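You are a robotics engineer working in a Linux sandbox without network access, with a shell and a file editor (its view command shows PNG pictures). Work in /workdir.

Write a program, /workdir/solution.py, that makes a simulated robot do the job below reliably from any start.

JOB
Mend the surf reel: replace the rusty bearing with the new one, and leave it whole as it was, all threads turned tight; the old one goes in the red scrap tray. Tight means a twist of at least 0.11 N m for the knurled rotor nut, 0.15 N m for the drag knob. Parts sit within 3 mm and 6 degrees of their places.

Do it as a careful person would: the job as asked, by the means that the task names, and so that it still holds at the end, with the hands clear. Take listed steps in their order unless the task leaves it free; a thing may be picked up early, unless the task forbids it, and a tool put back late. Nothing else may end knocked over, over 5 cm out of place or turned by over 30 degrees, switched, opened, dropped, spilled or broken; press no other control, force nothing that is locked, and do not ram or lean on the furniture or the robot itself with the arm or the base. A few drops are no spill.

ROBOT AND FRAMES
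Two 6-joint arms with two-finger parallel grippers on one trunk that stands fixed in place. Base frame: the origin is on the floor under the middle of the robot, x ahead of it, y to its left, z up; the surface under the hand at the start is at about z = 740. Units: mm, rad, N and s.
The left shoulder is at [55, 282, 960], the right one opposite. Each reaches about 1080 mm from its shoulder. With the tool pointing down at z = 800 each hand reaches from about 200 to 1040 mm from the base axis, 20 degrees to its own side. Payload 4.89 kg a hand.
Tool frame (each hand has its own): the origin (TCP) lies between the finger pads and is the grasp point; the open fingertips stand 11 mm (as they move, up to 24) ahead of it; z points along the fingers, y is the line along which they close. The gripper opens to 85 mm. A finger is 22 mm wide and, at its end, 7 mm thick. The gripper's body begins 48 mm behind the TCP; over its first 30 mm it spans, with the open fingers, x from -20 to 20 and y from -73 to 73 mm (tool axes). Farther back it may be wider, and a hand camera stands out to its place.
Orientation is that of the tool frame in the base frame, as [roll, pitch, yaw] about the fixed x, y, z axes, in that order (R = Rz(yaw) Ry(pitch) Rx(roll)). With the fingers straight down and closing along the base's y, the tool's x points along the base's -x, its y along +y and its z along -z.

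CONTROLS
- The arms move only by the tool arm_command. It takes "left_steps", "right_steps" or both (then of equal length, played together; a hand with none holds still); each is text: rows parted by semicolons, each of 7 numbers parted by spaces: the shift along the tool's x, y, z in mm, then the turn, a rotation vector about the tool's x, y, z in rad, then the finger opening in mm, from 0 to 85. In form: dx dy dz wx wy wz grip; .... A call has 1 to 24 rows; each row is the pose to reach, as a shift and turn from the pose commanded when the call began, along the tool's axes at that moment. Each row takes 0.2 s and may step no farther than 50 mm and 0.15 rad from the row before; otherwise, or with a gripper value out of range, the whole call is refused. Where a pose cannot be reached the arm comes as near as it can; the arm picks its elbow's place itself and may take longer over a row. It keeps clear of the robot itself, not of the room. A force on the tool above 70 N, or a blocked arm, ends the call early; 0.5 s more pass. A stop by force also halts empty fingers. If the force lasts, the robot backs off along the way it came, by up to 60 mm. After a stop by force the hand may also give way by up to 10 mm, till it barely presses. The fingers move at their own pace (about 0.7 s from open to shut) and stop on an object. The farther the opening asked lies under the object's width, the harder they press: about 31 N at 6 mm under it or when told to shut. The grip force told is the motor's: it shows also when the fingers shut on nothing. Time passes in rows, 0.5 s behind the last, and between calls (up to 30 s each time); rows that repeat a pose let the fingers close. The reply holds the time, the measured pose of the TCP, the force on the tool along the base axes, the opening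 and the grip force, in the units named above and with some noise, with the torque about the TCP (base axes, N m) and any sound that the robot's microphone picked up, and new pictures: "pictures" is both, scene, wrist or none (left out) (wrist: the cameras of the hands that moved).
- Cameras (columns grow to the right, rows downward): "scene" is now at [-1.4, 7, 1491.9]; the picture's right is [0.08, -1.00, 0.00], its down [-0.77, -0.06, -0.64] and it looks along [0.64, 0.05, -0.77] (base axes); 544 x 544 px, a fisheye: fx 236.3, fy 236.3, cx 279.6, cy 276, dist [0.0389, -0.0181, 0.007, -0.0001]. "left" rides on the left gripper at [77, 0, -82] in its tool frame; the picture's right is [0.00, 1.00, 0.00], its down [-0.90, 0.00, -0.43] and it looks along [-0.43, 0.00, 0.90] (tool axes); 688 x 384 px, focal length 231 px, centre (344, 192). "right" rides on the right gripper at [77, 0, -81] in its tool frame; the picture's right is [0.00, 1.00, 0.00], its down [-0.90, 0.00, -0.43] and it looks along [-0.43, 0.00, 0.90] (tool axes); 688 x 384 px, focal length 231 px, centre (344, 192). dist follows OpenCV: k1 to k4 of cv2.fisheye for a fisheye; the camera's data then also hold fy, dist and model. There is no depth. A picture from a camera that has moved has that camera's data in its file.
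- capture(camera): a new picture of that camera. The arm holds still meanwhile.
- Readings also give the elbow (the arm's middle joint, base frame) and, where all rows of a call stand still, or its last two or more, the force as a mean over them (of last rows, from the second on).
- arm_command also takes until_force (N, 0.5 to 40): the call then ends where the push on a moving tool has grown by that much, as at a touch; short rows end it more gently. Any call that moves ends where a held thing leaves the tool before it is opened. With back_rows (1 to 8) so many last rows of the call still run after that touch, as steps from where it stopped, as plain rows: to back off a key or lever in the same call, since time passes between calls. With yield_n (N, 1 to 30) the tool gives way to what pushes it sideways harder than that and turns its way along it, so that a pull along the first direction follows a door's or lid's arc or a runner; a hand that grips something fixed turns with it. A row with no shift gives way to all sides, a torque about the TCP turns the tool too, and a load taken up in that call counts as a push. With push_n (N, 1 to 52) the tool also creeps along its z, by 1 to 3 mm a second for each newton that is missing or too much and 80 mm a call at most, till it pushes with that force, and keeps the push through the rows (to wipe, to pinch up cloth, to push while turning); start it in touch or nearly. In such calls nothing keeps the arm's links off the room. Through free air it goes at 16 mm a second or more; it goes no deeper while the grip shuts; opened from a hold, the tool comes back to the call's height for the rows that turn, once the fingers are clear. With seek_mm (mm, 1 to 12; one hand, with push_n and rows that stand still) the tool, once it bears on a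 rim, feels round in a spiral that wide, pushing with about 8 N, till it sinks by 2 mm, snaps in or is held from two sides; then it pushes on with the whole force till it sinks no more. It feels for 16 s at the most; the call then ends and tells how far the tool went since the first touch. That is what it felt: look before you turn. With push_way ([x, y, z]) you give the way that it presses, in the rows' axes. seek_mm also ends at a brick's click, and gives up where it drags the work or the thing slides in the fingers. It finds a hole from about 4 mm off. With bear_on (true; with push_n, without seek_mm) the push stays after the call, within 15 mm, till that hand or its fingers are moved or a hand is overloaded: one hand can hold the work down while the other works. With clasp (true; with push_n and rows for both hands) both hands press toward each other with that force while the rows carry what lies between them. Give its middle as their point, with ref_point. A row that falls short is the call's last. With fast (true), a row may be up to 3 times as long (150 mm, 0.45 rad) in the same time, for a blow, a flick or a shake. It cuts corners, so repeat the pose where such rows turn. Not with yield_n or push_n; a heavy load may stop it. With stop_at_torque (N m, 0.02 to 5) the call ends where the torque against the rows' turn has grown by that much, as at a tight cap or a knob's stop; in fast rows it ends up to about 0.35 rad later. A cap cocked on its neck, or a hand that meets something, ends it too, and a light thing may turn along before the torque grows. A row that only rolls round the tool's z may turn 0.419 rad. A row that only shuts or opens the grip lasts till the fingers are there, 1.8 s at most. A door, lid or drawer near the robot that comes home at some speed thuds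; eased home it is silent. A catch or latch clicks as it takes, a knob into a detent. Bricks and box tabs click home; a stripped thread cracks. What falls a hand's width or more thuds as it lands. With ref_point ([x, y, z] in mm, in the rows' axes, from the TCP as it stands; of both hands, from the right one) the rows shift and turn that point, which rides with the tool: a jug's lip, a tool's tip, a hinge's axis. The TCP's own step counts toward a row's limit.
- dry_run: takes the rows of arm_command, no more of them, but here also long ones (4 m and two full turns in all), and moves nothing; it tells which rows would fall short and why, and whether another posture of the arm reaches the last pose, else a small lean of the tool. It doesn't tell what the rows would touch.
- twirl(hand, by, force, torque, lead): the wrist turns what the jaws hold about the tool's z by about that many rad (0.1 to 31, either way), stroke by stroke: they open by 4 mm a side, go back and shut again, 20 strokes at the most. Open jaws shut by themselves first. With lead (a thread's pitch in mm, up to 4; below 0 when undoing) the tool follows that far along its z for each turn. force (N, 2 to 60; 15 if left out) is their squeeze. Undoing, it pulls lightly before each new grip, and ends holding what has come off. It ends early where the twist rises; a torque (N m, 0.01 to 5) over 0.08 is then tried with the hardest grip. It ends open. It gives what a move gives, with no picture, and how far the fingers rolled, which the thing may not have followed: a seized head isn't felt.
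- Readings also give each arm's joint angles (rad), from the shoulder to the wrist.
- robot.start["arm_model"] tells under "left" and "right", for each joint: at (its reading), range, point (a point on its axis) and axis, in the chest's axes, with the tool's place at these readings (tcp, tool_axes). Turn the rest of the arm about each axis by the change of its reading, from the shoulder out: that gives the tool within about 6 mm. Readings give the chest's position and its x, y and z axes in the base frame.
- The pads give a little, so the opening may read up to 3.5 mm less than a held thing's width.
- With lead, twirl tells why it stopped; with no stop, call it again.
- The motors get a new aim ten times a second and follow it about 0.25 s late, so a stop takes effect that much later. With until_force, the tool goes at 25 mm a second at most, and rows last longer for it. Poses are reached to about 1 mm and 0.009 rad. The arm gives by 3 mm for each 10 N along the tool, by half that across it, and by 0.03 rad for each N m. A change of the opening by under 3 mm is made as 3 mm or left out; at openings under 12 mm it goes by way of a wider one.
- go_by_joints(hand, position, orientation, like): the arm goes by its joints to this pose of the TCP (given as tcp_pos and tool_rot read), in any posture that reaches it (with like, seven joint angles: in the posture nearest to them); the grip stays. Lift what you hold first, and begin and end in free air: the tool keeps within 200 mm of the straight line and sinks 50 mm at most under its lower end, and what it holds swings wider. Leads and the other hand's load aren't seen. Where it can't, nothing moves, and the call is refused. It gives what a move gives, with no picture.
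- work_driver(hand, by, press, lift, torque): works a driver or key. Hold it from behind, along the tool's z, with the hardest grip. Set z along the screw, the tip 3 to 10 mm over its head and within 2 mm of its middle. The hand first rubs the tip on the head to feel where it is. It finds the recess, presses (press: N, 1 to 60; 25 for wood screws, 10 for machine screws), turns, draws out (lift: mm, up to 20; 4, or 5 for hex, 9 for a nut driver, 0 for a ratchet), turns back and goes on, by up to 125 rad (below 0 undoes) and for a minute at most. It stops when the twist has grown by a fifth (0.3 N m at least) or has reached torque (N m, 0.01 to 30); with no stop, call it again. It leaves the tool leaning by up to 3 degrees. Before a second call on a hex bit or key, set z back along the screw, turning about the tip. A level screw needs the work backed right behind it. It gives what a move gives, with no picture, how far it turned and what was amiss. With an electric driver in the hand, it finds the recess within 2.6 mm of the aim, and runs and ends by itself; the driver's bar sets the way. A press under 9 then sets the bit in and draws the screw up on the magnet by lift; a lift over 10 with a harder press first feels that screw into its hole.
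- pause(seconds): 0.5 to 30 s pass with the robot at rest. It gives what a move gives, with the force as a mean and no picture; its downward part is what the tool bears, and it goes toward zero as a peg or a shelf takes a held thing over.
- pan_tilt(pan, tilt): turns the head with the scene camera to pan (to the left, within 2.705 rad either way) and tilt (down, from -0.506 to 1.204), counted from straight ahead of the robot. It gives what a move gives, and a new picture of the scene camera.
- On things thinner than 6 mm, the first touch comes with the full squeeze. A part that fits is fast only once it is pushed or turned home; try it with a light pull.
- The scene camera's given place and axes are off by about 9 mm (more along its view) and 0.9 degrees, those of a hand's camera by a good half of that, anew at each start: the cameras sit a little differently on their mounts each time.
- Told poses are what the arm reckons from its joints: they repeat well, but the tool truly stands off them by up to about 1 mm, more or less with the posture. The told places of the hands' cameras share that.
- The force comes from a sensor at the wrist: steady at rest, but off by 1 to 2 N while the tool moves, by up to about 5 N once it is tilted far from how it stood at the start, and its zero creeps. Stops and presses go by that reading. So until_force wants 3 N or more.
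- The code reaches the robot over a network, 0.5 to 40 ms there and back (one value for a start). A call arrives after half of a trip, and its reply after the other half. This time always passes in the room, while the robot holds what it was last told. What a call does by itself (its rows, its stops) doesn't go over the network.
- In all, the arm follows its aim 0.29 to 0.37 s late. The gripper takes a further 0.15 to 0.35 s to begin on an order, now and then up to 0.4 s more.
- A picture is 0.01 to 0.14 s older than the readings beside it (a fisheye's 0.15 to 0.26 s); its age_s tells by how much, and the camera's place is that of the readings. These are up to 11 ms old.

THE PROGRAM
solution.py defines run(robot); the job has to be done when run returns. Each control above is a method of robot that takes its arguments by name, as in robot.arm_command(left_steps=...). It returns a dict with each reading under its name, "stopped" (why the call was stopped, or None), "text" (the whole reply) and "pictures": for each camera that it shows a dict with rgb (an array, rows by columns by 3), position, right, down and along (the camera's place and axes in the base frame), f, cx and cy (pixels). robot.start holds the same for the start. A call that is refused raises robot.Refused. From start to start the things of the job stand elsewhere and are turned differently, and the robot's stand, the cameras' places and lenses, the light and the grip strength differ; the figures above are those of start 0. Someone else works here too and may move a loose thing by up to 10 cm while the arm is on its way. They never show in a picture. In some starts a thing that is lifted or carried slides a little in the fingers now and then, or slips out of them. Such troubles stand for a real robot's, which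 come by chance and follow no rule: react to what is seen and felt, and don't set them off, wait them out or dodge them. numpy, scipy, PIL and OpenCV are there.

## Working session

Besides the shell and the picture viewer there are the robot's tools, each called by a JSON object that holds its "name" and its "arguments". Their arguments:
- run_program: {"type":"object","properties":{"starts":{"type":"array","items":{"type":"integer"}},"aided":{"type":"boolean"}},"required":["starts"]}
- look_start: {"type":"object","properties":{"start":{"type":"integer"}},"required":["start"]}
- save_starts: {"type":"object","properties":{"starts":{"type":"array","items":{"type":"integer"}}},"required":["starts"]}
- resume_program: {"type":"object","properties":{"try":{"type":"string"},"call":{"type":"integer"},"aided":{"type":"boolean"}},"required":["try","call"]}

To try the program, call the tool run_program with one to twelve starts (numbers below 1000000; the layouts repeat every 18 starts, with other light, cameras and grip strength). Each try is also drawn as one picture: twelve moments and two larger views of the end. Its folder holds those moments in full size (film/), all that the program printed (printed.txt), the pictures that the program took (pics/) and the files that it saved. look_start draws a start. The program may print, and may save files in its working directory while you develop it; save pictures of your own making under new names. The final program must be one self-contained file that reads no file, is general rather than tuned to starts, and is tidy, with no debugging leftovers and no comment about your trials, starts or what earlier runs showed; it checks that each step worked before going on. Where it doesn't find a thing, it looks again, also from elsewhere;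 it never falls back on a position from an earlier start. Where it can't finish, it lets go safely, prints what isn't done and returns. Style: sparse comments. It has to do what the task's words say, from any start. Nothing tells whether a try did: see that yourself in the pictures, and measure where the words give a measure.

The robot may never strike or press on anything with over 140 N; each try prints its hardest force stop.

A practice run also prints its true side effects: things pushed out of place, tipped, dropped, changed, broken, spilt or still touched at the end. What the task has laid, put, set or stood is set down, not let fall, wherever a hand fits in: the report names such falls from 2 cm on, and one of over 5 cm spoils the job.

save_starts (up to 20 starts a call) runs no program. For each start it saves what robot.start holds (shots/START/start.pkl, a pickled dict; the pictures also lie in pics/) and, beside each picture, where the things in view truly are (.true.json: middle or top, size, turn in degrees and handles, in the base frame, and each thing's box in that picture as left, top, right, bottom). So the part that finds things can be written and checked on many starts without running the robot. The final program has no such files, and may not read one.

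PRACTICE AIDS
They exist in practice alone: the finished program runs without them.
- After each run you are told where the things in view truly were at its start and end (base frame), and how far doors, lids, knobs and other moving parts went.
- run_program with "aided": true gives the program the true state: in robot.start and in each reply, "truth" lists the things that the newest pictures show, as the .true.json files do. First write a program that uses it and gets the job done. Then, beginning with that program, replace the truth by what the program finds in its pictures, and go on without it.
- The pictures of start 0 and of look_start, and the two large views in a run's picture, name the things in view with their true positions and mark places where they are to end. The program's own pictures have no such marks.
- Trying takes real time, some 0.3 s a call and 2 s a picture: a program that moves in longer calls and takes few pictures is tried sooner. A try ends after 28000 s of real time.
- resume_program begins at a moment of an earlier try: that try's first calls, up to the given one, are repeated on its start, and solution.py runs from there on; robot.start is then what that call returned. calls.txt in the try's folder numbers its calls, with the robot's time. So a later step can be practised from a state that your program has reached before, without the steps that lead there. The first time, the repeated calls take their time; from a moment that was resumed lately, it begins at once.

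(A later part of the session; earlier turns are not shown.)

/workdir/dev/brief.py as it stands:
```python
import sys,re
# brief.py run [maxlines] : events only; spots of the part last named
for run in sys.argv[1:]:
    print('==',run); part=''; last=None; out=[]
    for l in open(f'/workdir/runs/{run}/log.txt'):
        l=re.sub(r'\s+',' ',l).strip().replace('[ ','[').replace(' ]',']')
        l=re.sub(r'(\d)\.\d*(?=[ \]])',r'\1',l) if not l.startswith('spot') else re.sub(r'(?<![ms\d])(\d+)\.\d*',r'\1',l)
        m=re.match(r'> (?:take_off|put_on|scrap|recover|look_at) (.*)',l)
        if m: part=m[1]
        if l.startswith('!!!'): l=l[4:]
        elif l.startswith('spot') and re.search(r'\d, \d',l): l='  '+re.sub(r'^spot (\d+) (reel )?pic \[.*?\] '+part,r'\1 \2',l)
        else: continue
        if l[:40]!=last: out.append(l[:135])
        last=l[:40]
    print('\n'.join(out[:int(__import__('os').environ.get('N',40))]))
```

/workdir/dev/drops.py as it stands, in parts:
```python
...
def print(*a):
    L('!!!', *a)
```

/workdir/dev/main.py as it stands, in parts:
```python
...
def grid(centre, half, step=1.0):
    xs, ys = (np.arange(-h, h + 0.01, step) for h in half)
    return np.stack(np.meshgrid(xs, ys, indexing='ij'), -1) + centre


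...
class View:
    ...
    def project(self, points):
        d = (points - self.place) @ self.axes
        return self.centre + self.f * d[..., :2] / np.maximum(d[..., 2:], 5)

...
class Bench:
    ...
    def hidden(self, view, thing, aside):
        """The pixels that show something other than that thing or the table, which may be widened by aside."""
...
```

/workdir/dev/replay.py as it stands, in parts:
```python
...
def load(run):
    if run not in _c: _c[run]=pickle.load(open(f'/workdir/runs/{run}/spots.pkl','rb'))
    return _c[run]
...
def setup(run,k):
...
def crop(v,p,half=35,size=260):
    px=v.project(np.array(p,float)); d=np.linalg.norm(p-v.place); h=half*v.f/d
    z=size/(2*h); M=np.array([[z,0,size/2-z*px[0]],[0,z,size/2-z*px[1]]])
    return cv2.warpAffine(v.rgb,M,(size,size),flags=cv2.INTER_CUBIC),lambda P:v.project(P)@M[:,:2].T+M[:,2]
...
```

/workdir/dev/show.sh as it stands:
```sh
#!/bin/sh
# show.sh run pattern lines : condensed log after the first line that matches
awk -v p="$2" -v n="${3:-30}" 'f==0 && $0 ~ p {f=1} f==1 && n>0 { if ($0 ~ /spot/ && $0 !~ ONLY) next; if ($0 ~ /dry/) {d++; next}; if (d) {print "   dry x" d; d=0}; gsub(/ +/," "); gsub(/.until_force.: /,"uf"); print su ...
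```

{"name": "run_program", "arguments": {"starts": [0,1,2,3,5,6,8,9,10,12,13,14], "aided": true}}

```text
start 0: the program ran to its end; ended at 1925 s after 762 calls; force stops 0; side effects: none; picture: runs/038_start0/film.png
truly, at the start (base frame, mm): new bearing middle [533.0, 24.0, 744.0], turned 53.0 degrees; rotor middle [600.0, -100.0, 866.0], turned -90.0 degrees; reel spool middle [592.0, -100.0, 879.0], turned -90.0 degrees; drag knob middle [592.0, -100.0, 913.0], turned -90.0 degrees; red scrap tray top [622.0, 140.0, 744.0], turned -90.0 degrees; scrap tray middle [622.0, 140.0, 752.0], turned -90.0 degrees; leaflet middle [800.0, 24.0, 883.0], turned -87.0 degrees
truly, at the end (base frame, mm): new bearing middle [533.0, 24.0, 744.0], turned 53.0 degrees; rotor middle [620.0, -223.0, 782.0], turned 93.0 degrees; click ratchet middle [562.0, -203.0, 743.0], turned -140.0 degrees; spool spacer middle [696.0, -264.0, 743.0], turned -88.0 degrees; reel spool middle [576.0, -295.0, 762.0], turned -89.0 degrees; knurled rotor nut middle [639.0, -369.0, 747.0], turned 11.0 degrees; drag knob middle [638.0, -265.0, 752.0], turned 22.0 degrees; rusty bearing middle [592.0, -100.0, 837.0], turned -90.0 degrees; red scrap tray top [622.0, 140.0, 744.0], turned -90.0 degrees; scrap tray middle [622.0, 140.0, 752.0], turned -90.0 degrees; leaflet middle [800.0, 24.0, 883.0], turned -87.0 degrees; locking peg middle [505.0, 508.0, 750.0], turned 0.0 degrees; locking peg middle [405.0, 508.0, 750.0], turned 0.0 degrees
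DRILL rotor
DRILL failed gave up on the rotor after drops: 2

start 1: the program ran to its end; ended at 1657 s after 889 calls; force stops 0; side effects: none; picture: runs/038_start1/film.png
truly, at the start (base frame, mm): new bearing middle [516.0, -63.0, 744.0], turned -121.0 degrees; rotor middle [600.0, -100.0, 866.0], turned -90.0 degrees; reel spool middle [592.0, -100.0, 879.0], turned -90.0 degrees; drag knob middle [592.0, -100.0, 913.0], turned -90.0 degrees; red scrap tray top [546.0, 137.0, 744.0], turned 74.0 degrees; scrap tray middle [546.0, 137.0, 752.0], turned 74.0 degrees
truly, at the end (base frame, mm): 
DRILL rotor nut
DRILL done, drops: 9

start 2: the program ran to its end; ended at 1602 s after 713 calls; force stops 0; side effects: none; picture: runs/038_start2/film.png
truly, at the start (base frame, mm): new bearing middle [554.0, 133.0, 744.0], turned 131.0 degrees; rotor middle [600.0, -150.0, 866.0], turned -90.0 degrees; reel spool middle [592.0, -150.0, 879.0], turned -90.0 degrees; drag knob middle [592.0, -150.0, 913.0], turned -90.0 degrees; red scrap tray top [625.0, -20.0, 744.0], turned 20.0 degrees
truly, at the end (base frame, mm): new bearing middle [554.0, 133.0, 744.0], turned 131.0 degrees; rotor middle [701.0, -229.0, 770.0], turned -83.0 degrees; click ratchet middle [560.0, -225.0, 743.0], turned 164.0 degrees; spool spacer middle [697.0, -316.0, 743.0], turned -89.0 degrees; reel spool middle [577.0, -348.0, 762.0], turned -90.0 degrees; knurled rotor nut middle [636.0, -421.0, 747.0], turned 23.0 degrees; drag knob middle [637.0, -271.0, 752.0], turned 24.0 degrees; rusty bearing middle [592.0, -150.0, 836.0], turned -90.0 degrees; red scrap tray top [625.0, -20.0, 744.0], turned 20.0 degrees; scrap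 tray middle [625.0, -20.0, 752.0], turned 20.0 degrees; leaflet middle [806.0, -35.0, 883.0], turned -86.0 degrees; locking peg middle [505.0, 458.0, 750.0], turned 0.0 degrees; locking peg middle [405.0, 458.0, 750.0], turned 0.0 degrees
DRILL rotor
DRILL failed gave up on the rotor after drops: 4

start 3: the program ran to its end; ended at 1315 s after 608 calls; force stops 0; side effects: sr rotor on the floor; picture: runs/038_start3/film.png
truly, at the start (base frame, mm): new bearing middle [698.0, 196.0, 744.0], turned -127.0 degrees; rotor middle [700.0, -100.0, 866.0], turned -90.0 degrees; reel spool middle [692.0, -100.0, 879.0], turned -90.0 degrees; drag knob middle [692.0, -100.0, 913.0], turned -90.0 degrees; red scrap tray top [687.0, 86.0, 744.0], turned 150.0 degrees; locking peg middle [505.0, 508.0, 750.0], turned 0.0 degrees; locking peg middle [605.0, 508.0, 750.0], turned 0.0 degrees; scrap tray middle [687.0, 86.0, 752.0], turned 150.0 degrees; wing nut middle [420.0, 508.0, 750.0], turned 0.0 degrees
truly, at the end (base frame, mm): new bearing middle [698.0, 196.0, 744.0], turned -127.0 degrees; rotor middle [410.0, -132.0, 37.0], turned -95.0 degrees; click ratchet middle [662.0, -203.0, 743.0], turned -140.0 degrees; spool spacer middle [796.0, -263.0, 743.0], turned -88.0 degrees; reel spool middle [678.0, -302.0, 762.0], turned -93.0 degrees; knurled rotor nut middle [739.0, -368.0, 747.0], turned 14.0 degrees; drag knob middle [738.0, -218.0, 752.0], turned 21.0 degrees; rusty bearing middle [692.0, -100.0, 836.0], turned -90.0 degrees; red scrap tray top [687.0, 86.0, 744.0], turned 150.0 degrees; scrap tray middle [687.0, 86.0, 752.0], turned 150.0 degrees; leaflet middle [916.0, 5.0, 883.0], turned -90.0 degrees; locking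 peg middle [605.0, 508.0, 750.0], turned 0.0 degrees; locking peg middle [505.0, 508.0, 750.0], turned 0.0 degrees
DRILL rotor
DRILL failed gave up on the rotor after drops: 1

start 5: the program ran to its end; ended at 1475 s after 719 calls; force stops 0; side effects: sr rotor was dropped, not set down; picture: runs/038_start5/film.png
truly, at the start (base frame, mm): new bearing middle [503.0, 33.0, 744.0], turned -65.0 degrees; rotor middle [650.0, -100.0, 866.0], turned -90.0 degrees; reel spool middle [642.0, -100.0, 879.0], turned -90.0 degrees; drag knob middle [642.0, -100.0, 913.0], turned -90.0 degrees; red scrap tray top [688.0, 44.0, 744.0], turned 120.0 degrees; scrap tray middle [688.0, 44.0, 752.0], turned 120.0 degrees
truly, at the end (base frame, mm): new bearing middle [503.0, 33.0, 744.0], turned -65.0 degrees; rotor middle [650.0, -100.0, 866.0], turned -90.0 degrees; click ratchet middle [612.0, -204.0, 743.0], turned -140.0 degrees; spool spacer middle [747.0, -264.0, 743.0], turned -88.0 degrees; reel spool middle [627.0, -294.0, 762.0], turned -89.0 degrees; knurled rotor nut middle [687.0, -369.0, 747.0], turned 19.0 degrees; drag knob middle [688.0, -218.0, 752.0], turned 19.0 degrees; red scrap tray top [688.0, 44.0, 744.0], turned 120.0 degrees; leaflet middle [870.0, -9.0, 883.0], turned -91.0 degrees; scrap tray middle [688.0, 44.0, 752.0], turned 120.0 degrees
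DRILL rotor
DRILL done, drops: 9

start 6: the program ran to its end; ended at 1810 s after 930 calls; force stops 0; side effects: none; picture: runs/038_start6/film.png
truly, at the start (base frame, mm): new bearing middle [478.0, -41.0, 744.0], turned -110.0 degrees; rotor middle [600.0, -100.0, 866.0], turned -90.0 degrees; reel spool middle [592.0, -100.0, 879.0], turned -90.0 degrees; drag knob middle [592.0, -100.0, 913.0], turned -90.0 degrees; red scrap tray top [487.0, 102.0, 744.0], turned -60.0 degrees
truly, at the end (base frame, mm): new bearing middle [478.0, -41.0, 744.0], turned -110.0 degrees; rotor middle [600.0, -100.0, 866.0], turned -90.0 degrees; click ratchet middle [562.0, -204.0, 743.0], turned -140.0 degrees; spool spacer middle [696.0, -265.0, 743.0], turned -88.0 degrees; reel spool middle [576.0, -294.0, 762.0], turned -89.0 degrees; knurled rotor nut middle [592.0, -100.0, 862.0], turned -26.0 degrees; drag knob middle [647.0, -216.0, 752.0], turned 22.0 degrees; red scrap tray top [487.0, 102.0, 744.0], turned -60.0 degrees; leaflet middle [819.0, -13.0, 883.0], turned -89.0 degrees; scrap tray middle [487.0, 102.0, 752.0], turned -60.0 degrees
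DRILL rotor nut
DRILL done, drops: 9

start 8: the program ran to its end; ended at 1668 s after 899 calls; force stops 0; side effects: sr nut on the floor; picture: runs/038_start8/film.png
truly, at the start (base frame, mm): new bearing middle [514.0, 61.0, 744.0], turned -104.0 degrees; rotor middle [600.0, 0.0, 866.0], turned -90.0 degrees; reel spool middle [592.0, 0.0, 879.0], turned -90.0 degrees; drag knob middle [592.0, 0.0, 913.0], turned -90.0 degrees; red scrap tray top [611.0, 202.0, 744.0], turned 175.0 degrees
truly, at the end (base frame, mm): 
DRILL rotor nut
DRILL failed gave up on the rotor nut after drops: 5

start 9: the program ran to its end; ended at 1299 s after 770 calls; force stops 0; side effects: sr shim on the floor; picture: runs/038_start9/film.png
truly, at the start (base frame, mm): new bearing middle [538.0, 54.0, 744.0], turned 146.0 degrees; rotor middle [600.0, -50.0, 866.0], turned -90.0 degrees; reel spool middle [592.0, -50.0, 879.0], turned -90.0 degrees; drag knob middle [592.0, -50.0, 913.0], turned -90.0 degrees; red scrap tray top [622.0, 190.0, 744.0], turned -90.0 degrees; scrap tray middle [622.0, 190.0, 752.0], turned -90.0 degrees; leaflet middle [821.0, 29.0, 883.0], turned -89.0 degrees
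truly, at the end (base frame, mm): new bearing middle [538.0, 54.0, 744.0], turned 146.0 degrees; rotor middle [600.0, -50.0, 866.0], turned -90.0 degrees; click ratchet middle [592.0, -50.0, 873.0], turned -96.0 degrees; reel spool middle [577.0, -246.0, 762.0], turned -89.0 degrees; knurled rotor nut middle [592.0, -50.0, 862.0], turned -90.0 degrees; drag knob middle [636.0, -170.0, 752.0], turned 14.0 degrees; red scrap tray top [622.0, 190.0, 744.0], turned -90.0 degrees; scrap tray middle [622.0, 190.0, 752.0], turned -90.0 degrees; leaflet middle [821.0, 29.0, 883.0], turned -89.0 degrees; locking peg middle [505.0, 558.0, 750.0], turned 0.0 degrees; locking peg middle [405.0, 558.0, 750.0], turned 0.0 degrees
DRILL spacer
DRILL failed gave up on the spacer after drops: 6

start 10: the program ran to its end; ended at 1393 s after 833 calls; force stops 0; side effects: sr rotor was dropped, not set down; picture: runs/038_start10/film.png
truly, at the start (base frame, mm): new bearing middle [495.0, -51.0, 744.0], turned 170.0 degrees; rotor middle [600.0, -100.0, 866.0], turned -90.0 degrees; reel spool middle [592.0, -100.0, 879.0], turned -90.0 degrees; drag knob middle [592.0, -100.0, 913.0], turned -90.0 degrees; red scrap tray top [594.0, 75.0, 744.0], turned -146.0 degrees; scrap tray middle [594.0, 75.0, 752.0], turned -146.0 degrees
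truly, at the end (base frame, mm): new bearing middle [495.0, -51.0, 744.0], turned 170.0 degrees; rotor middle [600.0, -100.0, 866.0], turned -90.0 degrees; click ratchet middle [682.0, -281.0, 743.0], turned -88.0 degrees; spool spacer middle [562.0, -206.0, 743.0], turned -123.0 degrees; reel spool middle [577.0, -296.0, 762.0], turned -89.0 degrees; knurled rotor nut middle [637.0, -371.0, 747.0], turned 9.0 degrees; drag knob middle [636.0, -221.0, 752.0], turned 17.0 degrees; red scrap tray top [578.0, 95.0, 744.0], turned -153.0 degrees; leaflet middle [808.0, -44.0, 883.0], turned -91.0 degrees; scrap tray middle [578.0, 95.0, 752.0], turned -153.0 degrees
DRILL rotor
DRILL done, drops: 9

start 12: the program ran to its end; ended at 2047 s after 2079 calls; force stops 0; side effects: none; picture: runs/038_start12/film.png
truly, at the start (base frame, mm): new bearing middle [537.0, 9.0, 744.0], turned -140.0 degrees; rotor middle [600.0, -100.0, 866.0], turned -90.0 degrees; reel spool middle [592.0, -100.0, 879.0], turned -90.0 degrees; drag knob middle [592.0, -100.0, 913.0], turned -90.0 degrees; red scrap tray top [492.0, 162.0, 744.0], turned -153.0 degrees; scrap tray middle [492.0, 162.0, 752.0], turned -153.0 degrees
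truly, at the end (base frame, mm): new bearing middle [531.0, 5.0, 744.0], turned -131.0 degrees; rotor middle [728.0, 303.0, 766.0], turned -101.0 degrees; click ratchet middle [562.0, -204.0, 743.0], turned -141.0 degrees; spool spacer middle [713.0, -280.0, 743.0], turned -71.0 degrees; reel spool middle [577.0, -294.0, 762.0], turned -85.0 degrees; knurled rotor nut middle [639.0, -369.0, 747.0], turned 11.0 degrees; drag knob middle [639.0, -220.0, 752.0], turned 16.0 degrees; rusty bearing middle [592.0, -100.0, 837.0], turned -90.0 degrees; red scrap tray top [485.0, 163.0, 744.0], turned -152.0 degrees; scrap tray middle [485.0, 163.0, 752.0], turned -152.0 degrees; leaflet middle [804.0, 8.0, 883.0], turned -86.0 degrees; locking peg middle [505.0, 508.0, 750.0], turned 0.0 degrees; locking peg middle [405.0, 508.0, 750.0], turned 0.0 degrees
DRILL rotor
DRILL failed gave up on the rotor after drops: 5

start 13: the program ran to its end; ended at 2379 s after 1025 calls; force stops 0; side effects: none; picture: runs/038_start13/film.png
truly, at the start (base frame, mm): new bearing middle [518.0, 27.0, 744.0], turned -7.0 degrees; rotor middle [600.0, -100.0, 866.0], turned -90.0 degrees; reel spool middle [592.0, -100.0, 879.0], turned -90.0 degrees; drag knob middle [592.0, -100.0, 913.0], turned -90.0 degrees; red scrap tray top [610.0, 100.0, 744.0], turned 93.0 degrees; scrap tray middle [610.0, 100.0, 752.0], turned 93.0 degrees; leaflet middle [811.0, 1.0, 883.0], turned -91.0 degrees
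truly, at the end (base frame, mm): new bearing middle [518.0, 27.0, 744.0], turned -7.0 degrees; rotor middle [781.0, -255.0, 766.0], turned 62.0 degrees; click ratchet middle [562.0, -206.0, 743.0], turned -141.0 degrees; spool spacer middle [697.0, -280.0, 743.0], turned -90.0 degrees; reel spool middle [580.0, -296.0, 762.0], turned -88.0 degrees; knurled rotor nut middle [637.0, -370.0, 747.0], turned 18.0 degrees; drag knob middle [636.0, -221.0, 752.0], turned 18.0 degrees; rusty bearing middle [592.0, -100.0, 837.0], turned -90.0 degrees; red scrap tray top [610.0, 100.0, 744.0], turned 93.0 degrees; scrap tray middle [610.0, 100.0, 752.0], turned 93.0 degrees; leaflet middle [811.0, 2.0, 883.0], turned -91.0 degrees; locking peg middle [505.0, 508.0, 750.0], turned 0.0 degrees; locking peg middle [405.0, 508.0, 750.0], turned 0.0 degrees
DRILL rotor
DRILL failed gave up on the rotor after drops: 5

start 14: the program ran to its end; ended at 1192 s after 651 calls; force stops 0; side effects: none; picture: runs/038_start14/film.png
truly, at the start (base frame, mm): new bearing middle [693.0, -109.0, 744.0], turned 87.0 degrees; rotor middle [650.0, -200.0, 866.0], turned -90.0 degrees; reel spool middle [642.0, -200.0, 879.0], turned -90.0 degrees; drag knob middle [642.0, -200.0, 913.0], turned -90.0 degrees; red scrap tray top [650.0, -7.0, 744.0], turned -36.0 degrees; scrap tray middle [650.0, -7.0, 752.0], turned -36.0 degrees
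truly, at the end (base frame, mm): new bearing middle [693.0, -109.0, 744.0], turned 87.0 degrees; rotor middle [650.0, -200.0, 866.0], turned -97.0 degrees; click ratchet middle [613.0, -303.0, 743.0], turned -141.0 degrees; spool spacer middle [748.0, -379.0, 743.0], turned -72.0 degrees; reel spool middle [628.0, -394.0, 762.0], turned -89.0 degrees; knurled rotor nut middle [647.0, -218.0, 861.0], turned -149.0 degrees; drag knob middle [689.0, -319.0, 752.0], turned 30.0 degrees; red scrap tray top [650.0, -7.0, 744.0], turned -36.0 degrees; leaflet middle [865.0, -104.0, 883.0], turned -92.0 degrees; scrap tray middle [650.0, -7.0, 752.0], turned -36.0 degrees
DRILL rotor nut
DRILL failed gave up on the rotor nut after drops: 6
```

```bash
cd /workdir && N=30 python dev/brief.py 038_start0 038_start2 038_start13 038_start14
```

```text
== 038_start0
DROP 1 call 189 at [100 -170] foot 194 -> TRUE [34 -62] yaw 177 tilt 116 foot [-22 73]
rotor: it slipped out of the fingers
  10  True ([35 -87] yaw 90 tilt 111 m0.40 s0.77) TRUE [34 -62] yaw 177 tilt 116 foot [-22 73]
  11  True ([36 -86] yaw 87 tilt 114 m0.39 s0.81) TRUE [34 -62] yaw 177 tilt 116 foot [-22 73]
rotor: the fingers did not get round it
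  20  True ([43 -86] yaw 89 tilt 115 m0.40 s0.81) TRUE [42 -61] yaw 177 tilt 116 foot [-22 73]
rotor: the fingers did not get round it
  29  True ([57 -87] yaw 83 tilt 90 m0.38 s0.74) TRUE [53 -62] yaw 172 tilt 90 foot [-16 83]
DROP 2 call 287 at [94 -41] foot 85 -> TRUE [26 -123] yaw 93 tilt 20 foot [-8 93]
rotor: it slipped out of the fingers
  74  False ([39 -127] yaw -179 tilt 0 m0.19 s0.62) TRUE [26 -123] yaw 93 tilt 20 foot [-8 93]
  120  False ([39 -126] yaw 180 tilt 0 m0.20 s0.61) TRUE [26 -123] yaw 93 tilt 20 foot [-8 93]
  139  False ([37 -126] yaw 4 tilt 0 m0.17 s0.64) TRUE [26 -123] yaw 93 tilt 20 foot [-8 93]
rotor: the rotor is nowhere in sight
  184  False ([41 -125] yaw -170 tilt 0 m0.16 s0.64) TRUE [26 -123] yaw 93 tilt 20 foot [-8 93]
  194  False ([39 -126] yaw 180 tilt 0 m0.19 s0.61) TRUE [26 -123] yaw 93 tilt 20 foot [-8 93]
  213  False ([39 -128] yaw -179 tilt 0 m0.18 s0.63) TRUE [26 -123] yaw 93 tilt 20 foot [-8 93]
  277  False ([38 -127] yaw 3 tilt 0 m0.17 s0.64) TRUE [26 -123] yaw 93 tilt 20 foot [-8 93]
rotor: the rotor is nowhere in sight
  349  False ([40 -127] yaw 180 tilt 0 m0.15 s0.59) TRUE [26 -123] yaw 93 tilt 20 foot [-8 93]
  395  False ([39 -128] yaw 180 tilt 0 m0.19 s0.61) TRUE [26 -123] yaw 93 tilt 20 foot [-8 93]
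  414  False ([40 -131] yaw 179 tilt 0 m0.18 s0.61) TRUE [26 -123] yaw 93 tilt 20 foot [-8 93]
rotor: the rotor is nowhere in sight
  459  False ([40 -127] yaw 180 tilt 0 m0.16 s0.61) TRUE [26 -123] yaw 93 tilt 20 foot [-8 93]
  469  False ([39 -127] yaw 180 tilt 0 m0.20 s0.61) TRUE [26 -123] yaw 93 tilt 20 foot [-8 93]
  488  False ([38 -126] yaw 3 tilt 0 m0.17 s0.63) TRUE [26 -123] yaw 93 tilt 20 foot [-8 93]
  525  False ([39 -126] yaw -179 tilt 0 m0.15 s0.60) TRUE [26 -123] yaw 93 tilt 20 foot [-8 93]
  535  False ([39 -127] yaw -179 tilt 0 m0.19 s0.61) TRUE [26 -123] yaw 93 tilt 20 foot [-8 93]
  554  False ([39 -127] yaw -177 tilt 0 m0.16 s0.60) TRUE [26 -123] yaw 93 tilt 20 foot [-8 93]
rotor: the rotor is nowhere in sight
== 038_start2
DROP 1 call 187 at [0 -0] foot 171 -> TRUE [8 0] yaw -90 tilt 0 foot [89 163]
rotor: it slipped out of the fingers
  2  True ([150 -255] yaw 0 tilt 0 m0.38 s0.99) TRUE [158 -255] yaw -90 tilt 0 foot [0 74]
DROP 2 call 230 at [150 -256] foot 132 -> TRUE [157 -256] yaw -89 tilt 0 foot [0 74]
rotor: it slipped out of the fingers
  11  True ([149 -256] yaw 1 tilt 0 m0.39 s0.98) TRUE [157 -256] yaw -89 tilt 0 foot [0 74]
DROP 3 call 269 at [50 -86] foot 194 -> TRUE [-136 -174] yaw 166 tilt 0 foot [0 74]
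rotor: it slipped out of the fingers
  20  True ([-134 -166] yaw -105 tilt 0 m0.45 s0.99) TRUE [-136 -174] yaw 166 tilt 0 foot [0 74]
DROP 4 call 326 at [50 -85] foot 194 -> TRUE [109 -78] yaw -83 tilt 102 foot [-20 81]
rotor: it slipped out of the fingers
rotor: the rotor is nowhere in sight
== 038_start13
rotor nut: it slipped out of the fingers
DROP 1 call 206 at [100 -180] foot 194 -> TRUE [-119 -32] yaw 88 tilt 77 foot [-26 75]
rotor: it slipped out of the fingers
  10  True ([-93 -34] yaw -178 tilt 79 m0.31 s1.00) TRUE [-119 -32] yaw 88 tilt 77 foot [-26 75]
  11  True ([-93 -34] yaw -177 tilt 79 m0.30 s1.00) TRUE [-119 -32] yaw 88 tilt 77 foot [-26 75]
DROP 2 call 258 at [-60 -180] foot 85 -> TRUE [-121 -229] yaw 112 tilt 0 foot [0 74]
rotor: it slipped out of the fingers
  20  True ([-114 -227] yaw -157 tilt 0 m0.40 s1.00) TRUE [-121 -229] yaw 112 tilt 0 foot [0 74]
DROP 3 call 295 at [-114 -228] foot 57 -> TRUE [-112 -226] yaw 117 tilt 0 foot [0 74]
rotor: it slipped out of the fingers
  29  True ([-105 -223] yaw -154 tilt 0 m0.42 s1.00) TRUE [-112 -226] yaw 117 tilt 0 foot [0 74]
DROP 4 call 352 at [17 -30] foot 194 -> TRUE [-104 -81] yaw -61 tilt 77 foot [-26 75]
rotor: it slipped out of the fingers
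  38  True ([-128 -96] yaw 26 tilt 79 m0.40 s1.00) TRUE [-104 -81] yaw -61 tilt 77 foot [-26 75]
  39  True ([-127 -96] yaw 26 tilt 79 m0.39 s1.00) TRUE [-104 -81] yaw -61 tilt 77 foot [-26 75]
DROP 5 call 407 at [17 -186] foot 77 -> TRUE [189 -154] yaw 62 tilt 116 foot [-22 73]
rotor: it slipped out of the fingers
  84  False ([168 -141] yaw -30 tilt 114 m0.39 s0.27) TRUE [189 -154] yaw 62 tilt 116 foot [-22 73]
  148  False TRUE [189 -154] yaw 62 tilt 116 foot [-22 73]
rotor: the rotor is nowhere in sight
  193  False TRUE [189 -154] yaw 62 tilt 116 foot [-22 73]
  221  False ([168 -141] yaw -30 tilt 115 m0.36 s0.26) TRUE [189 -154] yaw 62 tilt 116 foot [-22 73]
  258  False TRUE [189 -154] yaw 62 tilt 116 foot [-22 73]
  286  False TRUE [189 -154] yaw 62 tilt 116 foot [-22 73]
rotor: the rotor is nowhere in sight
  331  False TRUE [189 -154] yaw 62 tilt 116 foot [-22 73]
  359  False TRUE [189 -154] yaw 62 tilt 116 foot [-22 73]
  396  False TRUE [189 -154] yaw 62 tilt 116 foot [-22 73]
  424  False ([168 -141] yaw -30 tilt 116 m0.37 s0.26) TRUE [189 -154] yaw 62 tilt 116 foot [-22 73]
rotor: the rotor is nowhere in sight
== 038_start14
DROP 1 call 175 at [28 -169] foot 182 -> TRUE [30 -187] yaw 3 tilt 90 foot [-4 29]
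rotor nut: it slipped out of the fingers
  9  True ([31 -187] yaw -83 tilt 90 m0.62 s0.99) TRUE [30 -187] yaw 3 tilt 90 foot [-4 29]
  10  True ([31 -187] yaw 90 tilt 90 m0.56 s1.00) ([233 -142] yaw 0 tilt 0 m0.05 s0.77) TRUE [30 -187] yaw 3 tilt 90 foot [-4 29]
DROP 2 call 234 at [32 -188] foot 56 ->
rotor nut: it slipped out of the fingers
  18  True ([223 -144] yaw 7 tilt 90 m0.06 s0.55) ([31 -205] yaw 0 tilt 0 m0.44 s1.00)
DROP 3 call 274 at [32 -206] foot 150 -> TRUE [198 -542] yaw -65 tilt 90 foot [-3 28]
rotor nut: it slipped out of the fingers
  98  True ([199 -543] yaw -160 tilt 90 m0.57 s1.00) TRUE [198 -542] yaw -65 tilt 90 foot [-3 28]
  99  True ([46 -268] yaw 0 tilt 0 m0.59 s1.00) TRUE [45 -269] yaw -173 tilt 180 foot [0 15]
DROP 4 call 485 at [22 -135] foot 182 -> TRUE [35 -184] yaw 62 tilt 0 foot [0 15]
rotor nut: it slipped out of the fingers
  107  True ([36 -184] yaw 0 tilt 0 m0.50 s0.99) ([231 -141] yaw 0 tilt 0 m0.13 s0.83) TRUE [35 -184] yaw 62 tilt 0 foot [0 15]
  108  True ([36 -183] yaw 0 tilt 0 m0.50 s0.99) ([232 -141] yaw 0 tilt 0 m0.11 s0.84) TRUE [35 -184] yaw 62 tilt 0 foot [0 15]
DROP 5 call 541 at [30 -153] foot 182 -> TRUE [71 -180] yaw 45 tilt 180 foot [0 15]
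rotor nut: it slipped out of the fingers
  116  True ([73 -179] yaw 0 tilt 0 m0.59 s1.00) TRUE [71 -180] yaw 45 tilt 180 foot [0 15]
DROP 6 call 582 at [12 -30] foot 182 -> TRUE [-0 -18] yaw -5 tilt 43 foot [113 142]
rotor nut: it slipped out of the fingers
rotor nut: the fingers did not close on it
  117 reel  [-3 -17 126] TRUE [-0 -19] yaw -152 tilt 0 foot [114 129]
rotor nut: the fingers did not close on it
rotor nut: the fingers did not get round it
  118 reel  [-1 -17 126] TRUE [2 -19] yaw -148 tilt 0 foot [114 129]
rotor nut: the fingers did not get round it
```

```bash
cd /workdir && N=30 python dev/brief.py 038_start12 038_start3 038_start5 038_start10
```

```text
== 038_start12
DROP 1 call 186 at [-0 -0] foot 159 -> TRUE [7 -1] yaw -97 tilt 0 foot [89 163]
rotor: it slipped out of the fingers
  2  True ([45 133] yaw -6 tilt 0 m0.40 s0.92) TRUE [52 133] yaw -97 tilt 0 foot [0 74]
DROP 2 call 228 at [45 134] foot 99 -> TRUE [-46 105] yaw -16 tilt 90 foot [-10 77]
rotor: it slipped out of the fingers
  20  True ([-37 127] yaw -105 tilt 89 m0.33 s0.87) TRUE [-46 105] yaw -16 tilt 90 foot [-10 77]
DROP 3 call 281 at [-19 244] foot 85 -> TRUE [88 196] yaw 44 tilt 90 foot [-10 77]
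rotor: it slipped out of the fingers
  38  True ([72 211] yaw -49 tilt 90 m0.48 s0.85) TRUE [88 196] yaw 44 tilt 90 foot [-10 77]
rotor: the hand did not get through
  46  True ([43 137] yaw 116 tilt 0 m0.39 s1.00) TRUE [38 144] yaw 25 tilt 0 foot [0 74]
DROP 4 call 424 at [27 81] foot 194 -> TRUE [25 347] yaw -92 tilt 77 foot [-26 75]
rotor: it slipped out of the fingers
  64  True ([0 345] yaw -1 tilt 81 m0.29 s0.89) TRUE [25 347] yaw -92 tilt 77 foot [-26 75]
  65  True ([0 345] yaw 0 tilt 80 m0.28 s0.90) TRUE [25 347] yaw -92 tilt 77 foot [-26 75]
DROP 5 call 563 at [28 380] foot 64 -> TRUE [110 353] yaw -105 tilt 77 foot [-26 75]
rotor: it slipped out of the fingers
  92  True ([84 358] yaw -14 tilt 79 m0.37 s0.59) TRUE [110 353] yaw -105 tilt 77 foot [-26 75]
rotor: the fingers did not close on it
  101  False ([130 409] yaw 151 tilt 0 m0.49 s0.28) TRUE [135 402] yaw -101 tilt 77 foot [-30 82]
rotor: the rotor is nowhere in sight
  362  False ([109 374] yaw 126 tilt 99 m0.08 s0.81) TRUE [135 402] yaw -101 tilt 77 foot [-30 82]
rotor: the rotor is nowhere in sight
  577  False ([108 373] yaw 131 tilt 87 m0.09 s0.87) TRUE [135 402] yaw -101 tilt 77 foot [-30 82]
rotor: the rotor is nowhere in sight
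== 038_start3
DROP 1 call 191 at [33 -57] foot 194 -> TRUE [-282 -33] yaw -95 tilt 0 foot [-740 -666]
rotor: it slipped out of the fingers
rotor: the rotor is nowhere in sight
== 038_start5
DROP 1 call 186 at [0 -0] foot 159 -> TRUE [7 -1] yaw -93 tilt 0 foot [89 163]
rotor: it slipped out of the fingers
  2  True ([150 -254] yaw -2 tilt 0 m0.39 s0.95) TRUE [157 -255] yaw -92 tilt 0 foot [0 74]
rotor: the fingers did not close on it
  11  True ([110 -341] yaw 0 tilt 0 m0.42 s0.92) TRUE [117 -342] yaw -91 tilt 0 foot [0 74]
DROP 2 call 256 at [80 -248] foot 194 -> TRUE [89 -506] yaw -29 tilt 0 foot [0 74]
rotor: it slipped out of the fingers
  92  True ([86 -511] yaw 60 tilt 0 m0.32 s1.00) TRUE [89 -506] yaw -29 tilt 0 foot [0 74]
DROP 3 call 326 at [75 -444] foot 194 -> TRUE [-23 -468] yaw -64 tilt 102 foot [-20 81]
rotor: it slipped out of the fingers
  173  True ([0 -456] yaw -151 tilt 101 m0.20 s1.00) TRUE [-23 -468] yaw -64 tilt 102 foot [-20 81]
  174  True ([152 -260] yaw -64 tilt 0 m0.43 s0.97) TRUE [154 -268] yaw -155 tilt 0 foot [0 74]
DROP 4 call 443 at [100 -170] foot 194 -> TRUE [181 -252] yaw -119 tilt 77 foot [-26 75]
rotor: it slipped out of the fingers
  183  True ([159 -239] yaw -30 tilt 79 m0.32 s0.98) TRUE [181 -252] yaw -119 tilt 77 foot [-26 75]
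  184  True ([159 -239] yaw -30 tilt 79 m0.33 s0.98) TRUE [181 -252] yaw -119 tilt 77 foot [-26 75]
DROP 5 call 498 at [106 -245] foot 98 -> TRUE [116 -299] yaw 169 tilt 77 foot [-30 83]
rotor: it slipped out of the fingers
  193  True ([124 -274] yaw -96 tilt 77 m0.40 s0.99) TRUE [116 -299] yaw 169 tilt 77 foot [-30 83]
DROP 6 call 535 at [88 -326] foot 53 -> TRUE [97 -293] yaw -164 tilt 0 foot [0 74]
rotor: it slipped out of the fingers
  202  True ([95 -285] yaw -73 tilt 0 m0.46 s0.95) TRUE [97 -293] yaw -164 tilt 0 foot [0 74]
DROP 7 call 591 at [0 -0] foot 148 -> TRUE [7 -3] yaw -103 tilt 0 foot [89 163]
rotor: it slipped out of the fingers
  203  True ([150 -254] yaw -13 tilt 0 m0.39 s0.94) TRUE [157 -257] yaw -103 tilt 0 foot [0 74]
DROP 8 call 636 at [84 -142] foot 194 -> TRUE [127 -120] yaw -126 tilt 0 foot [0 74]
rotor: it slipped out of the fingers
  212  True ([121 -114] yaw -36 tilt 0 m0.49 s0.75) TRUE [127 -120] yaw -126 tilt 0 foot [0 74]
DROP 9 call 674 at [111 -223] foot 85 -> TRUE [115 -214] yaw -103 tilt 0 foot [0 74]
rotor: it slipped out of the fingers
== 038_start10
DROP 1 call 190 at [90 105] foot 136 -> TRUE [86 254] yaw 64 tilt 116 foot [-22 73]
rotor: it slipped out of the fingers
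  10  True ([63 262] yaw -24 tilt 117 m0.29 s0.94) TRUE [86 254] yaw 64 tilt 116 foot [-22 73]
  11  True ([63 262] yaw -24 tilt 117 m0.29 s0.95) TRUE [86 254] yaw 64 tilt 116 foot [-22 73]
DROP 2 call 311 at [103 286] foot 77 -> TRUE [113 249] yaw 61 tilt 111 foot [-21 77]
rotor: it slipped out of the fingers
  20  True ([90 259] yaw -26 tilt 109 m0.41 s0.85) TRUE [113 249] yaw 61 tilt 111 foot [-21 77]
DROP 3 call 382 at [86 192] foot 98 -> TRUE [10 308] yaw -138 tilt 0 foot [0 74]
rotor: it slipped out of the fingers
  29  True ([4 311] yaw -46 tilt 0 m0.39 s0.96) TRUE [10 308] yaw -138 tilt 0 foot [0 74]
DROP 4 call 471 at [-0 0] foot 194 -> TRUE [8 3] yaw -77 tilt 0 foot [89 163]
rotor: it slipped out of the fingers
  30  True ([91 103] yaw 14 tilt 0 m0.33 s0.83) TRUE [98 107] yaw -77 tilt 0 foot [0 74]
DROP 5 call 514 at [23 26] foot 194 -> TRUE [24 97] yaw 37 tilt 77 foot [-26 75]
rotor: it slipped out of the fingers
  57  True ([40 74] yaw 123 tilt 78 m0.40 s0.89) TRUE [24 97] yaw 37 tilt 77 foot [-26 75]
DROP 6 call 561 at [29 157] foot 85 -> TRUE [45 119] yaw 4 tilt 0 foot [0 74]
rotor: it slipped out of the fingers
  84  True ([45 109] yaw 94 tilt 0 m0.24 s0.91) TRUE [45 119] yaw 4 tilt 0 foot [0 74]
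DROP 7 call 626 at [60 105] foot 165 -> TRUE [78 101] yaw -105 tilt 0 foot [0 74]
rotor: it slipped out of the fingers
  93  True ([71 100] yaw -11 tilt 0 m0.35 s0.86) TRUE [78 101] yaw -105 tilt 0 foot [0 74]
  94  True ([71 100] yaw -12 tilt 0 m0.34 s0.86) TRUE [78 101] yaw -105 tilt 0 foot [0 74]
DROP 8 call 681 at [-0 -0] foot 194 -> TRUE [-51 307] yaw 143 tilt 0 foot [0 74]
rotor: it slipped out of the fingers
  103  True ([-47 311] yaw -129 tilt 0 m0.32 s0.93) ([-47 312] yaw -128 tilt 0 m0.27 s0.96) TRUE [-51 307] yaw 143 tilt 0 foot [0 74]
DROP 9 call 745 at [-47 312] foot 165 -> TRUE [-3 380] yaw -173 tilt 0 foot [0 74]
rotor: it slipped out of the fingers
  130  True ([-4 387] yaw -83 tilt 0 m0.22 s1.00) ([-87 666] yaw 150 tilt 110 m0.37 s0.46) TRUE [-3 380] yaw -173 tilt 0 foot [0 74]
```

```bash
cd /workdir && cat > /tmp/t.py <<'EOF'
import sys; sys.path.insert(0,'/workdir/dev')
from replay import *
ims=[]
def find(run,name,lo,hi):
    spots=load(run)[0]
    return [k for k in range(lo,min(hi,len(spots))) if spots[k][1]==name and spots[k][6]!='reel' and spots[k][6].get('least') is None]
for run,lo,hi,p in (('038_start0',40,140,[26,-123,30]),('038_start2',25,130,[109,-78,25]),('038_start13',50,150,[180,-150,25])):
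    ks=find(run,'rotor',lo,hi); row=[]
    for k in ks[:14]:
        b,views,th,kw,tr,o=setup(run,k); v=views[0]
        px=v.project(np.array(p,float))
        if not(0<px[0]<688 and 0<px[1]<384): continue
        h=b.hidden(v,th,0); rgb=v.rgb.copy(); e=cv2.morphologyEx(h.astype('u1'),cv2.MORPH_GRADIENT,np.ones((2,2),'u1'))>0; v.rgb=np.where(e[...,None],np.array([0,255,0],'u1'),rgb)
        img,pr=crop(v,np.array(p,float),90,230); row.append(img)
        if len(row)==5: break
    print(run,ks[:14],b.bounds)
    row+= [np.zeros_like(row[0])]*(5-len(row)); ims.append(np.hstack(row))
cv2.imwrite('/tmp/m.png',np.vstack(ims)[...,::-1])
EOF
python /tmp/t.py; sh dev/show.sh 038_start14 'spot 117' 40 nut | cut -c1-130
```

```text
038_start0 [46, 55, 64, 73, 74, 83, 92, 101, 110, 119, 120, 129, 138, 139] [[-188. -402.]
 [ 300.  406.]]
038_start2 [37, 46, 55, 64, 73, 82, 91, 100, 109, 118, 127] [[-188. -402.]
 [ 300.  406.]]
038_start13 [56, 65, 74, 83, 84, 93, 102, 111, 120, 129, 138, 147, 148] [[-188. -406.]
 [ 300.  406.]]
 spot 117 reel pic [59, 60, 61] rotor nut [ -3. -17. 126.] TRUE [ -0.3 -19.54] yaw -152.0 tilt 0 foot [114. 129.]
 TRUE [ -0.3 -19.54] yaw -152.0 tilt 0 foot [114. 129.]
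 TRUE [ -0.3 -19.54] yaw -152.0 tilt 0 foot [114. 129.]
 > put_on rotor nut
 > pick rotor nut
 #607 t1110 n7 g85 [ -2.1 -16.74 244.42] j-1.68 F [-0.8, -0.9, 0.4] T-0.03 w 85.1 
 #608 t1112 n2 g33 [ -2.1 -16.74 244.32] j-1.68 F [-0.49, -0.63, 0.18] T-0.03 w 33.3 
 #609 t1113 n3 g33 [ -3.2 -17.44 206.32] j-1.69 F [0.0, -0.5, 0.5] T-0.04 w 33.3 
 #610 t1117 n17 g33 {uf7} [ -2.8 -16.64 150.92] j-1.68 F [-0.5, -0.1, 0.3] T-0.03 w 33.3 
 #611 t1120 n2 g4 [ -2.3 -17.04 153.32] j-1.68 F [-0.01, -0.79, 5.16] T-0.04 w 0.0 
 #612 t1121 n2 g4 [ -2.3 -17.04 153.32] j-1.68 F [0.71, -0.91, 6.45] T-0.04 w 0.0 
 !!! rotor nut: the fingers did not close on it
 > recover rotor nut
 #613 t1122 n6 g4 [ -2.3 -17.04 176.72] j-1.68 F [-0.2, -0.1, 0.2] T-0.05 w 4.0 LOST 
 #614 t1123 n4 g4 [ -3.2 -17.14 206.72] j-1.68 F [-0.2, -0.1, 0.6] T-0.04 w 4.0 
 > search_reel rotor nut
 > feel rotor nut
 #616 t1124 n2 g4 [ -3.5 -17.34 221.02] j-1.69 F [-0.6, -0.6, 0.5] T-0.04 w 4.0 
 #617 t1128 n15 g4 [ 0.2 0.46 221.32] j0.14 F [-0.3, -0.1, -0.1] T-0.03 w 4.0 
 #618 t1130 n2 g15 [ 0.2 0.46 221.32] j0.14 F [-0.12, -0.03, 0.1] T-0.03 w 14.7 
 #619 t1134 n21 g15 {uf4} [ 0.7 0.16 153.32] j0.14 F [-0.2, -0.2, 1.1] T-0.03 w 14.7 TOUCH 
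 #620 t1136 n6 g15 [ 0.1 0.16 206.62] j0.14 F [0.2, -0.2, 0.1] T-0.04 w 14.7 
 = True
 TRUE [ 2.7 -19.54] yaw -148.0 tilt 0 foot [114. 129.]
 TRUE [ 2.7 -19.54] yaw -148.0 tilt 0 foot [114. 129.]
 TRUE [ 2.7 -19.54] yaw -148.0 tilt 0 foot [114. 129.]
 > put_on rotor nut
 #622 t1137 n2 g33 [ 0.2 0.16 206.52] j0.14 F [0.27, -0.06, 0.1] T-0.04 w 32.8 
 #623 t1141 n18 g33 {uf7} [ 0.2 -0.04 152.22] j0.14 F [-0.6, -0.9, 1.5] T-0.01 w 32.8 TOUCH 
 !!! rotor nut: the fingers did not get round it
 > recover rotor nut
 #624 t1143 n6 g33 [ 0.1 -0.34 206.42] j0.14 F [-0.3, 0.2, 0.1] T-0.03 w 32.8 
 > search_reel rotor nut
 #626 t1144 n3 g33 [ 0.2 -0.24 244.02] j0.14 F [-0.4, -0.2, 0.2] T-0.05 w 32.8 
 #627 t1146 n5 g33 [-55.5 -0.04 243.82] j0.18 F [-1.5, -0.1, 0.6] T-0.02 w 32.8 
 #628 t1148 n2 g85 [-55.3 0.06 243.72] j0.18 F [-1.41, -0.18, 0.49] T-0.02 w 85.1 
 #631 t1151 n11 g85 [-20.3 51.96 243.22] j1.61 F [-2.0, -0.3, 1.2] T0.05 w 85.1 
 #634 t1156 n20 g85 [-20.5 -51.94 244.02] j-1.29 F [0.8, 0.3, -0.5] T0.04 w 85.1 
 spot 118 reel pic [62, 63, 64] rotor nut [ -1. -17. 126.] TRUE [ 2.7 -19.54] yaw -148.0 tilt 0 foot [114. 129.]
 TRUE [ 2.7 -19.54] yaw -148.0 tilt 0 foot [114. 129.]
```

View /tmp/m.png

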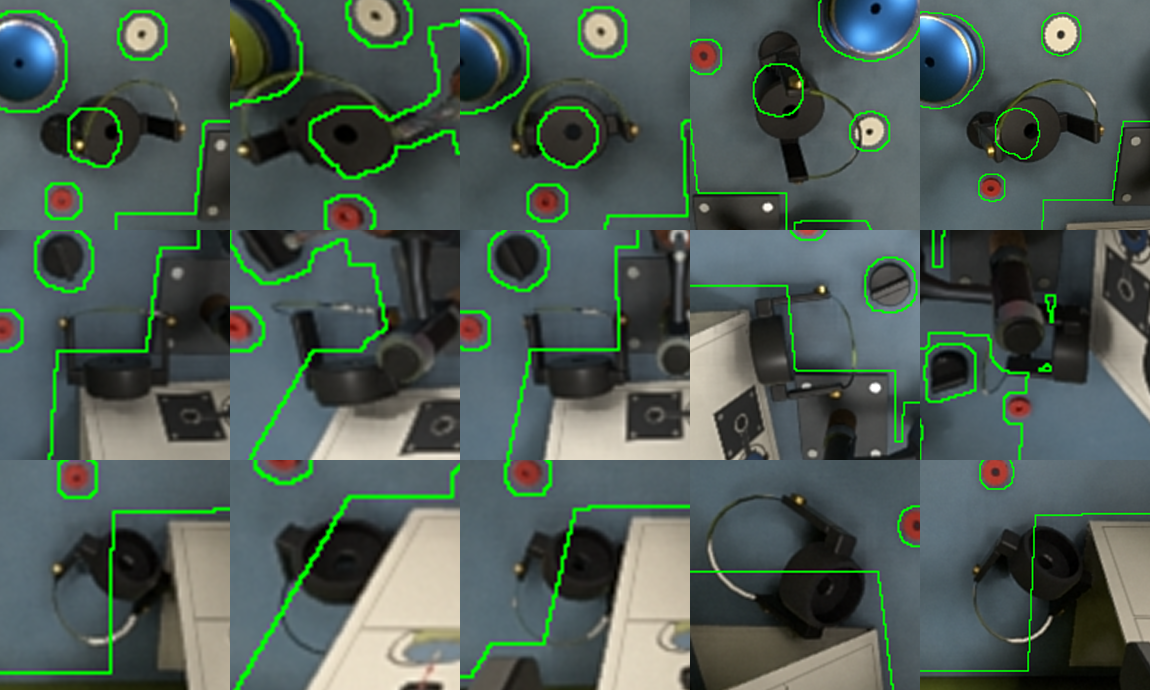

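```bash
cd /workdir && python - <<'EOF'
import sys; sys.path.insert(0,'/workdir/dev')
from replay import *
for f in sorted(glob.glob('/workdir/shots/*/pics/*scene.true.json'))[:2]:
    j=json.load(open(f)); 
    for t in (j if isinstance(j,list) else j.get('things',j)):
        if 'leaflet' in str(t): print(f,t)
ims=[]
for run in sorted(glob.glob('/workdir/runs/038_*')):
    run=run.split('/')[-1]
    b,views,th,kw,tr,o=setup(run,0)
    c=b.fixed[-1].corners
    print(run,o.round(),'front',c[:,0].min(),'sides',c[:,1].min(),c[:,1].max(),c[:,1].max()-c[:,1].min(), 'mid',(c[:,1].max()+c[:,1].min())/2+o[1].round())
    if len(ims)<6:
        v=views[0]; xy=grid([150,80],[170,300],1.5); px=v.project(np.dstack([xy,np.zeros(xy.shape[:2])])).astype('f4')
        im=cv2.remap(v.rgb,px,None,cv2.INTER_LINEAR).copy()
        p=lambda x,y:(int((y+220)/1.5),int((x+20)/1.5))
        cv2.rectangle(im,p(c[:,0].min(),c[:,1].min()),p(c[:,0].max(),c[:,1].max()),(0,255,0),1); ims.append(im[::-1,::-1])
cv2.imwrite('/tmp/m.png',np.vstack([np.hstack(ims[:3]),np.hstack(ims[3:])])[...,::-1])
EOF
```

```text
/workdir/shots/0/pics/000_scene.true.json {'name': 'leaflet', 'centre': [800.0, 24.0, 883.0], 'size': [420.0, 145.0, 287.0], 'yaw': -87.0, 'tilt': 0, 'foot_top_z': [740.0, 1027.0], 'box': [235, 188, 346, 258]}
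038_start0 [593. -99. 739.] front 125.0 sides -111.0 387.0 498.0 mid 39.0
038_start1 [ 591. -100.  739.] front 125.0 sides -107.0 387.0 494.0 mid 40.0
038_start10 [ 592. -101.  740.] front 141.0 sides -199.0 315.0 514.0 mid -43.0
038_start12 [ 593. -100.  740.] front 121.0 sides -119.0 375.0 494.0 mid 28.0
038_start13 [ 591. -101.  740.] front 141.0 sides -147.0 359.0 506.0 mid 5.0
038_start14 [ 643. -199.  739.] front 109.0 sides -123.0 115.0 238.0 mid -203.0
038_start2 [ 592. -150.  739.] front 129.0 sides -115.0 387.0 502.0 mid -14.0
038_start3 [692. -99. 740.] front 149.0 sides -143.0 371.0 514.0 mid 15.0
038_start5 [642. -99. 739.] front 153.0 sides -159.0 351.0 510.0 mid -3.0
038_start6 [592. -99. 739.] front 153.0 sides -159.0 355.0 514.0 mid -1.0
038_start8 [591.   1. 740.] front 145.0 sides -147.0 347.0 494.0 mid 101.0
038_start9 [592. -52. 739.] front 153.0 sides -167.0 343.0 510.0 mid 36.0
```

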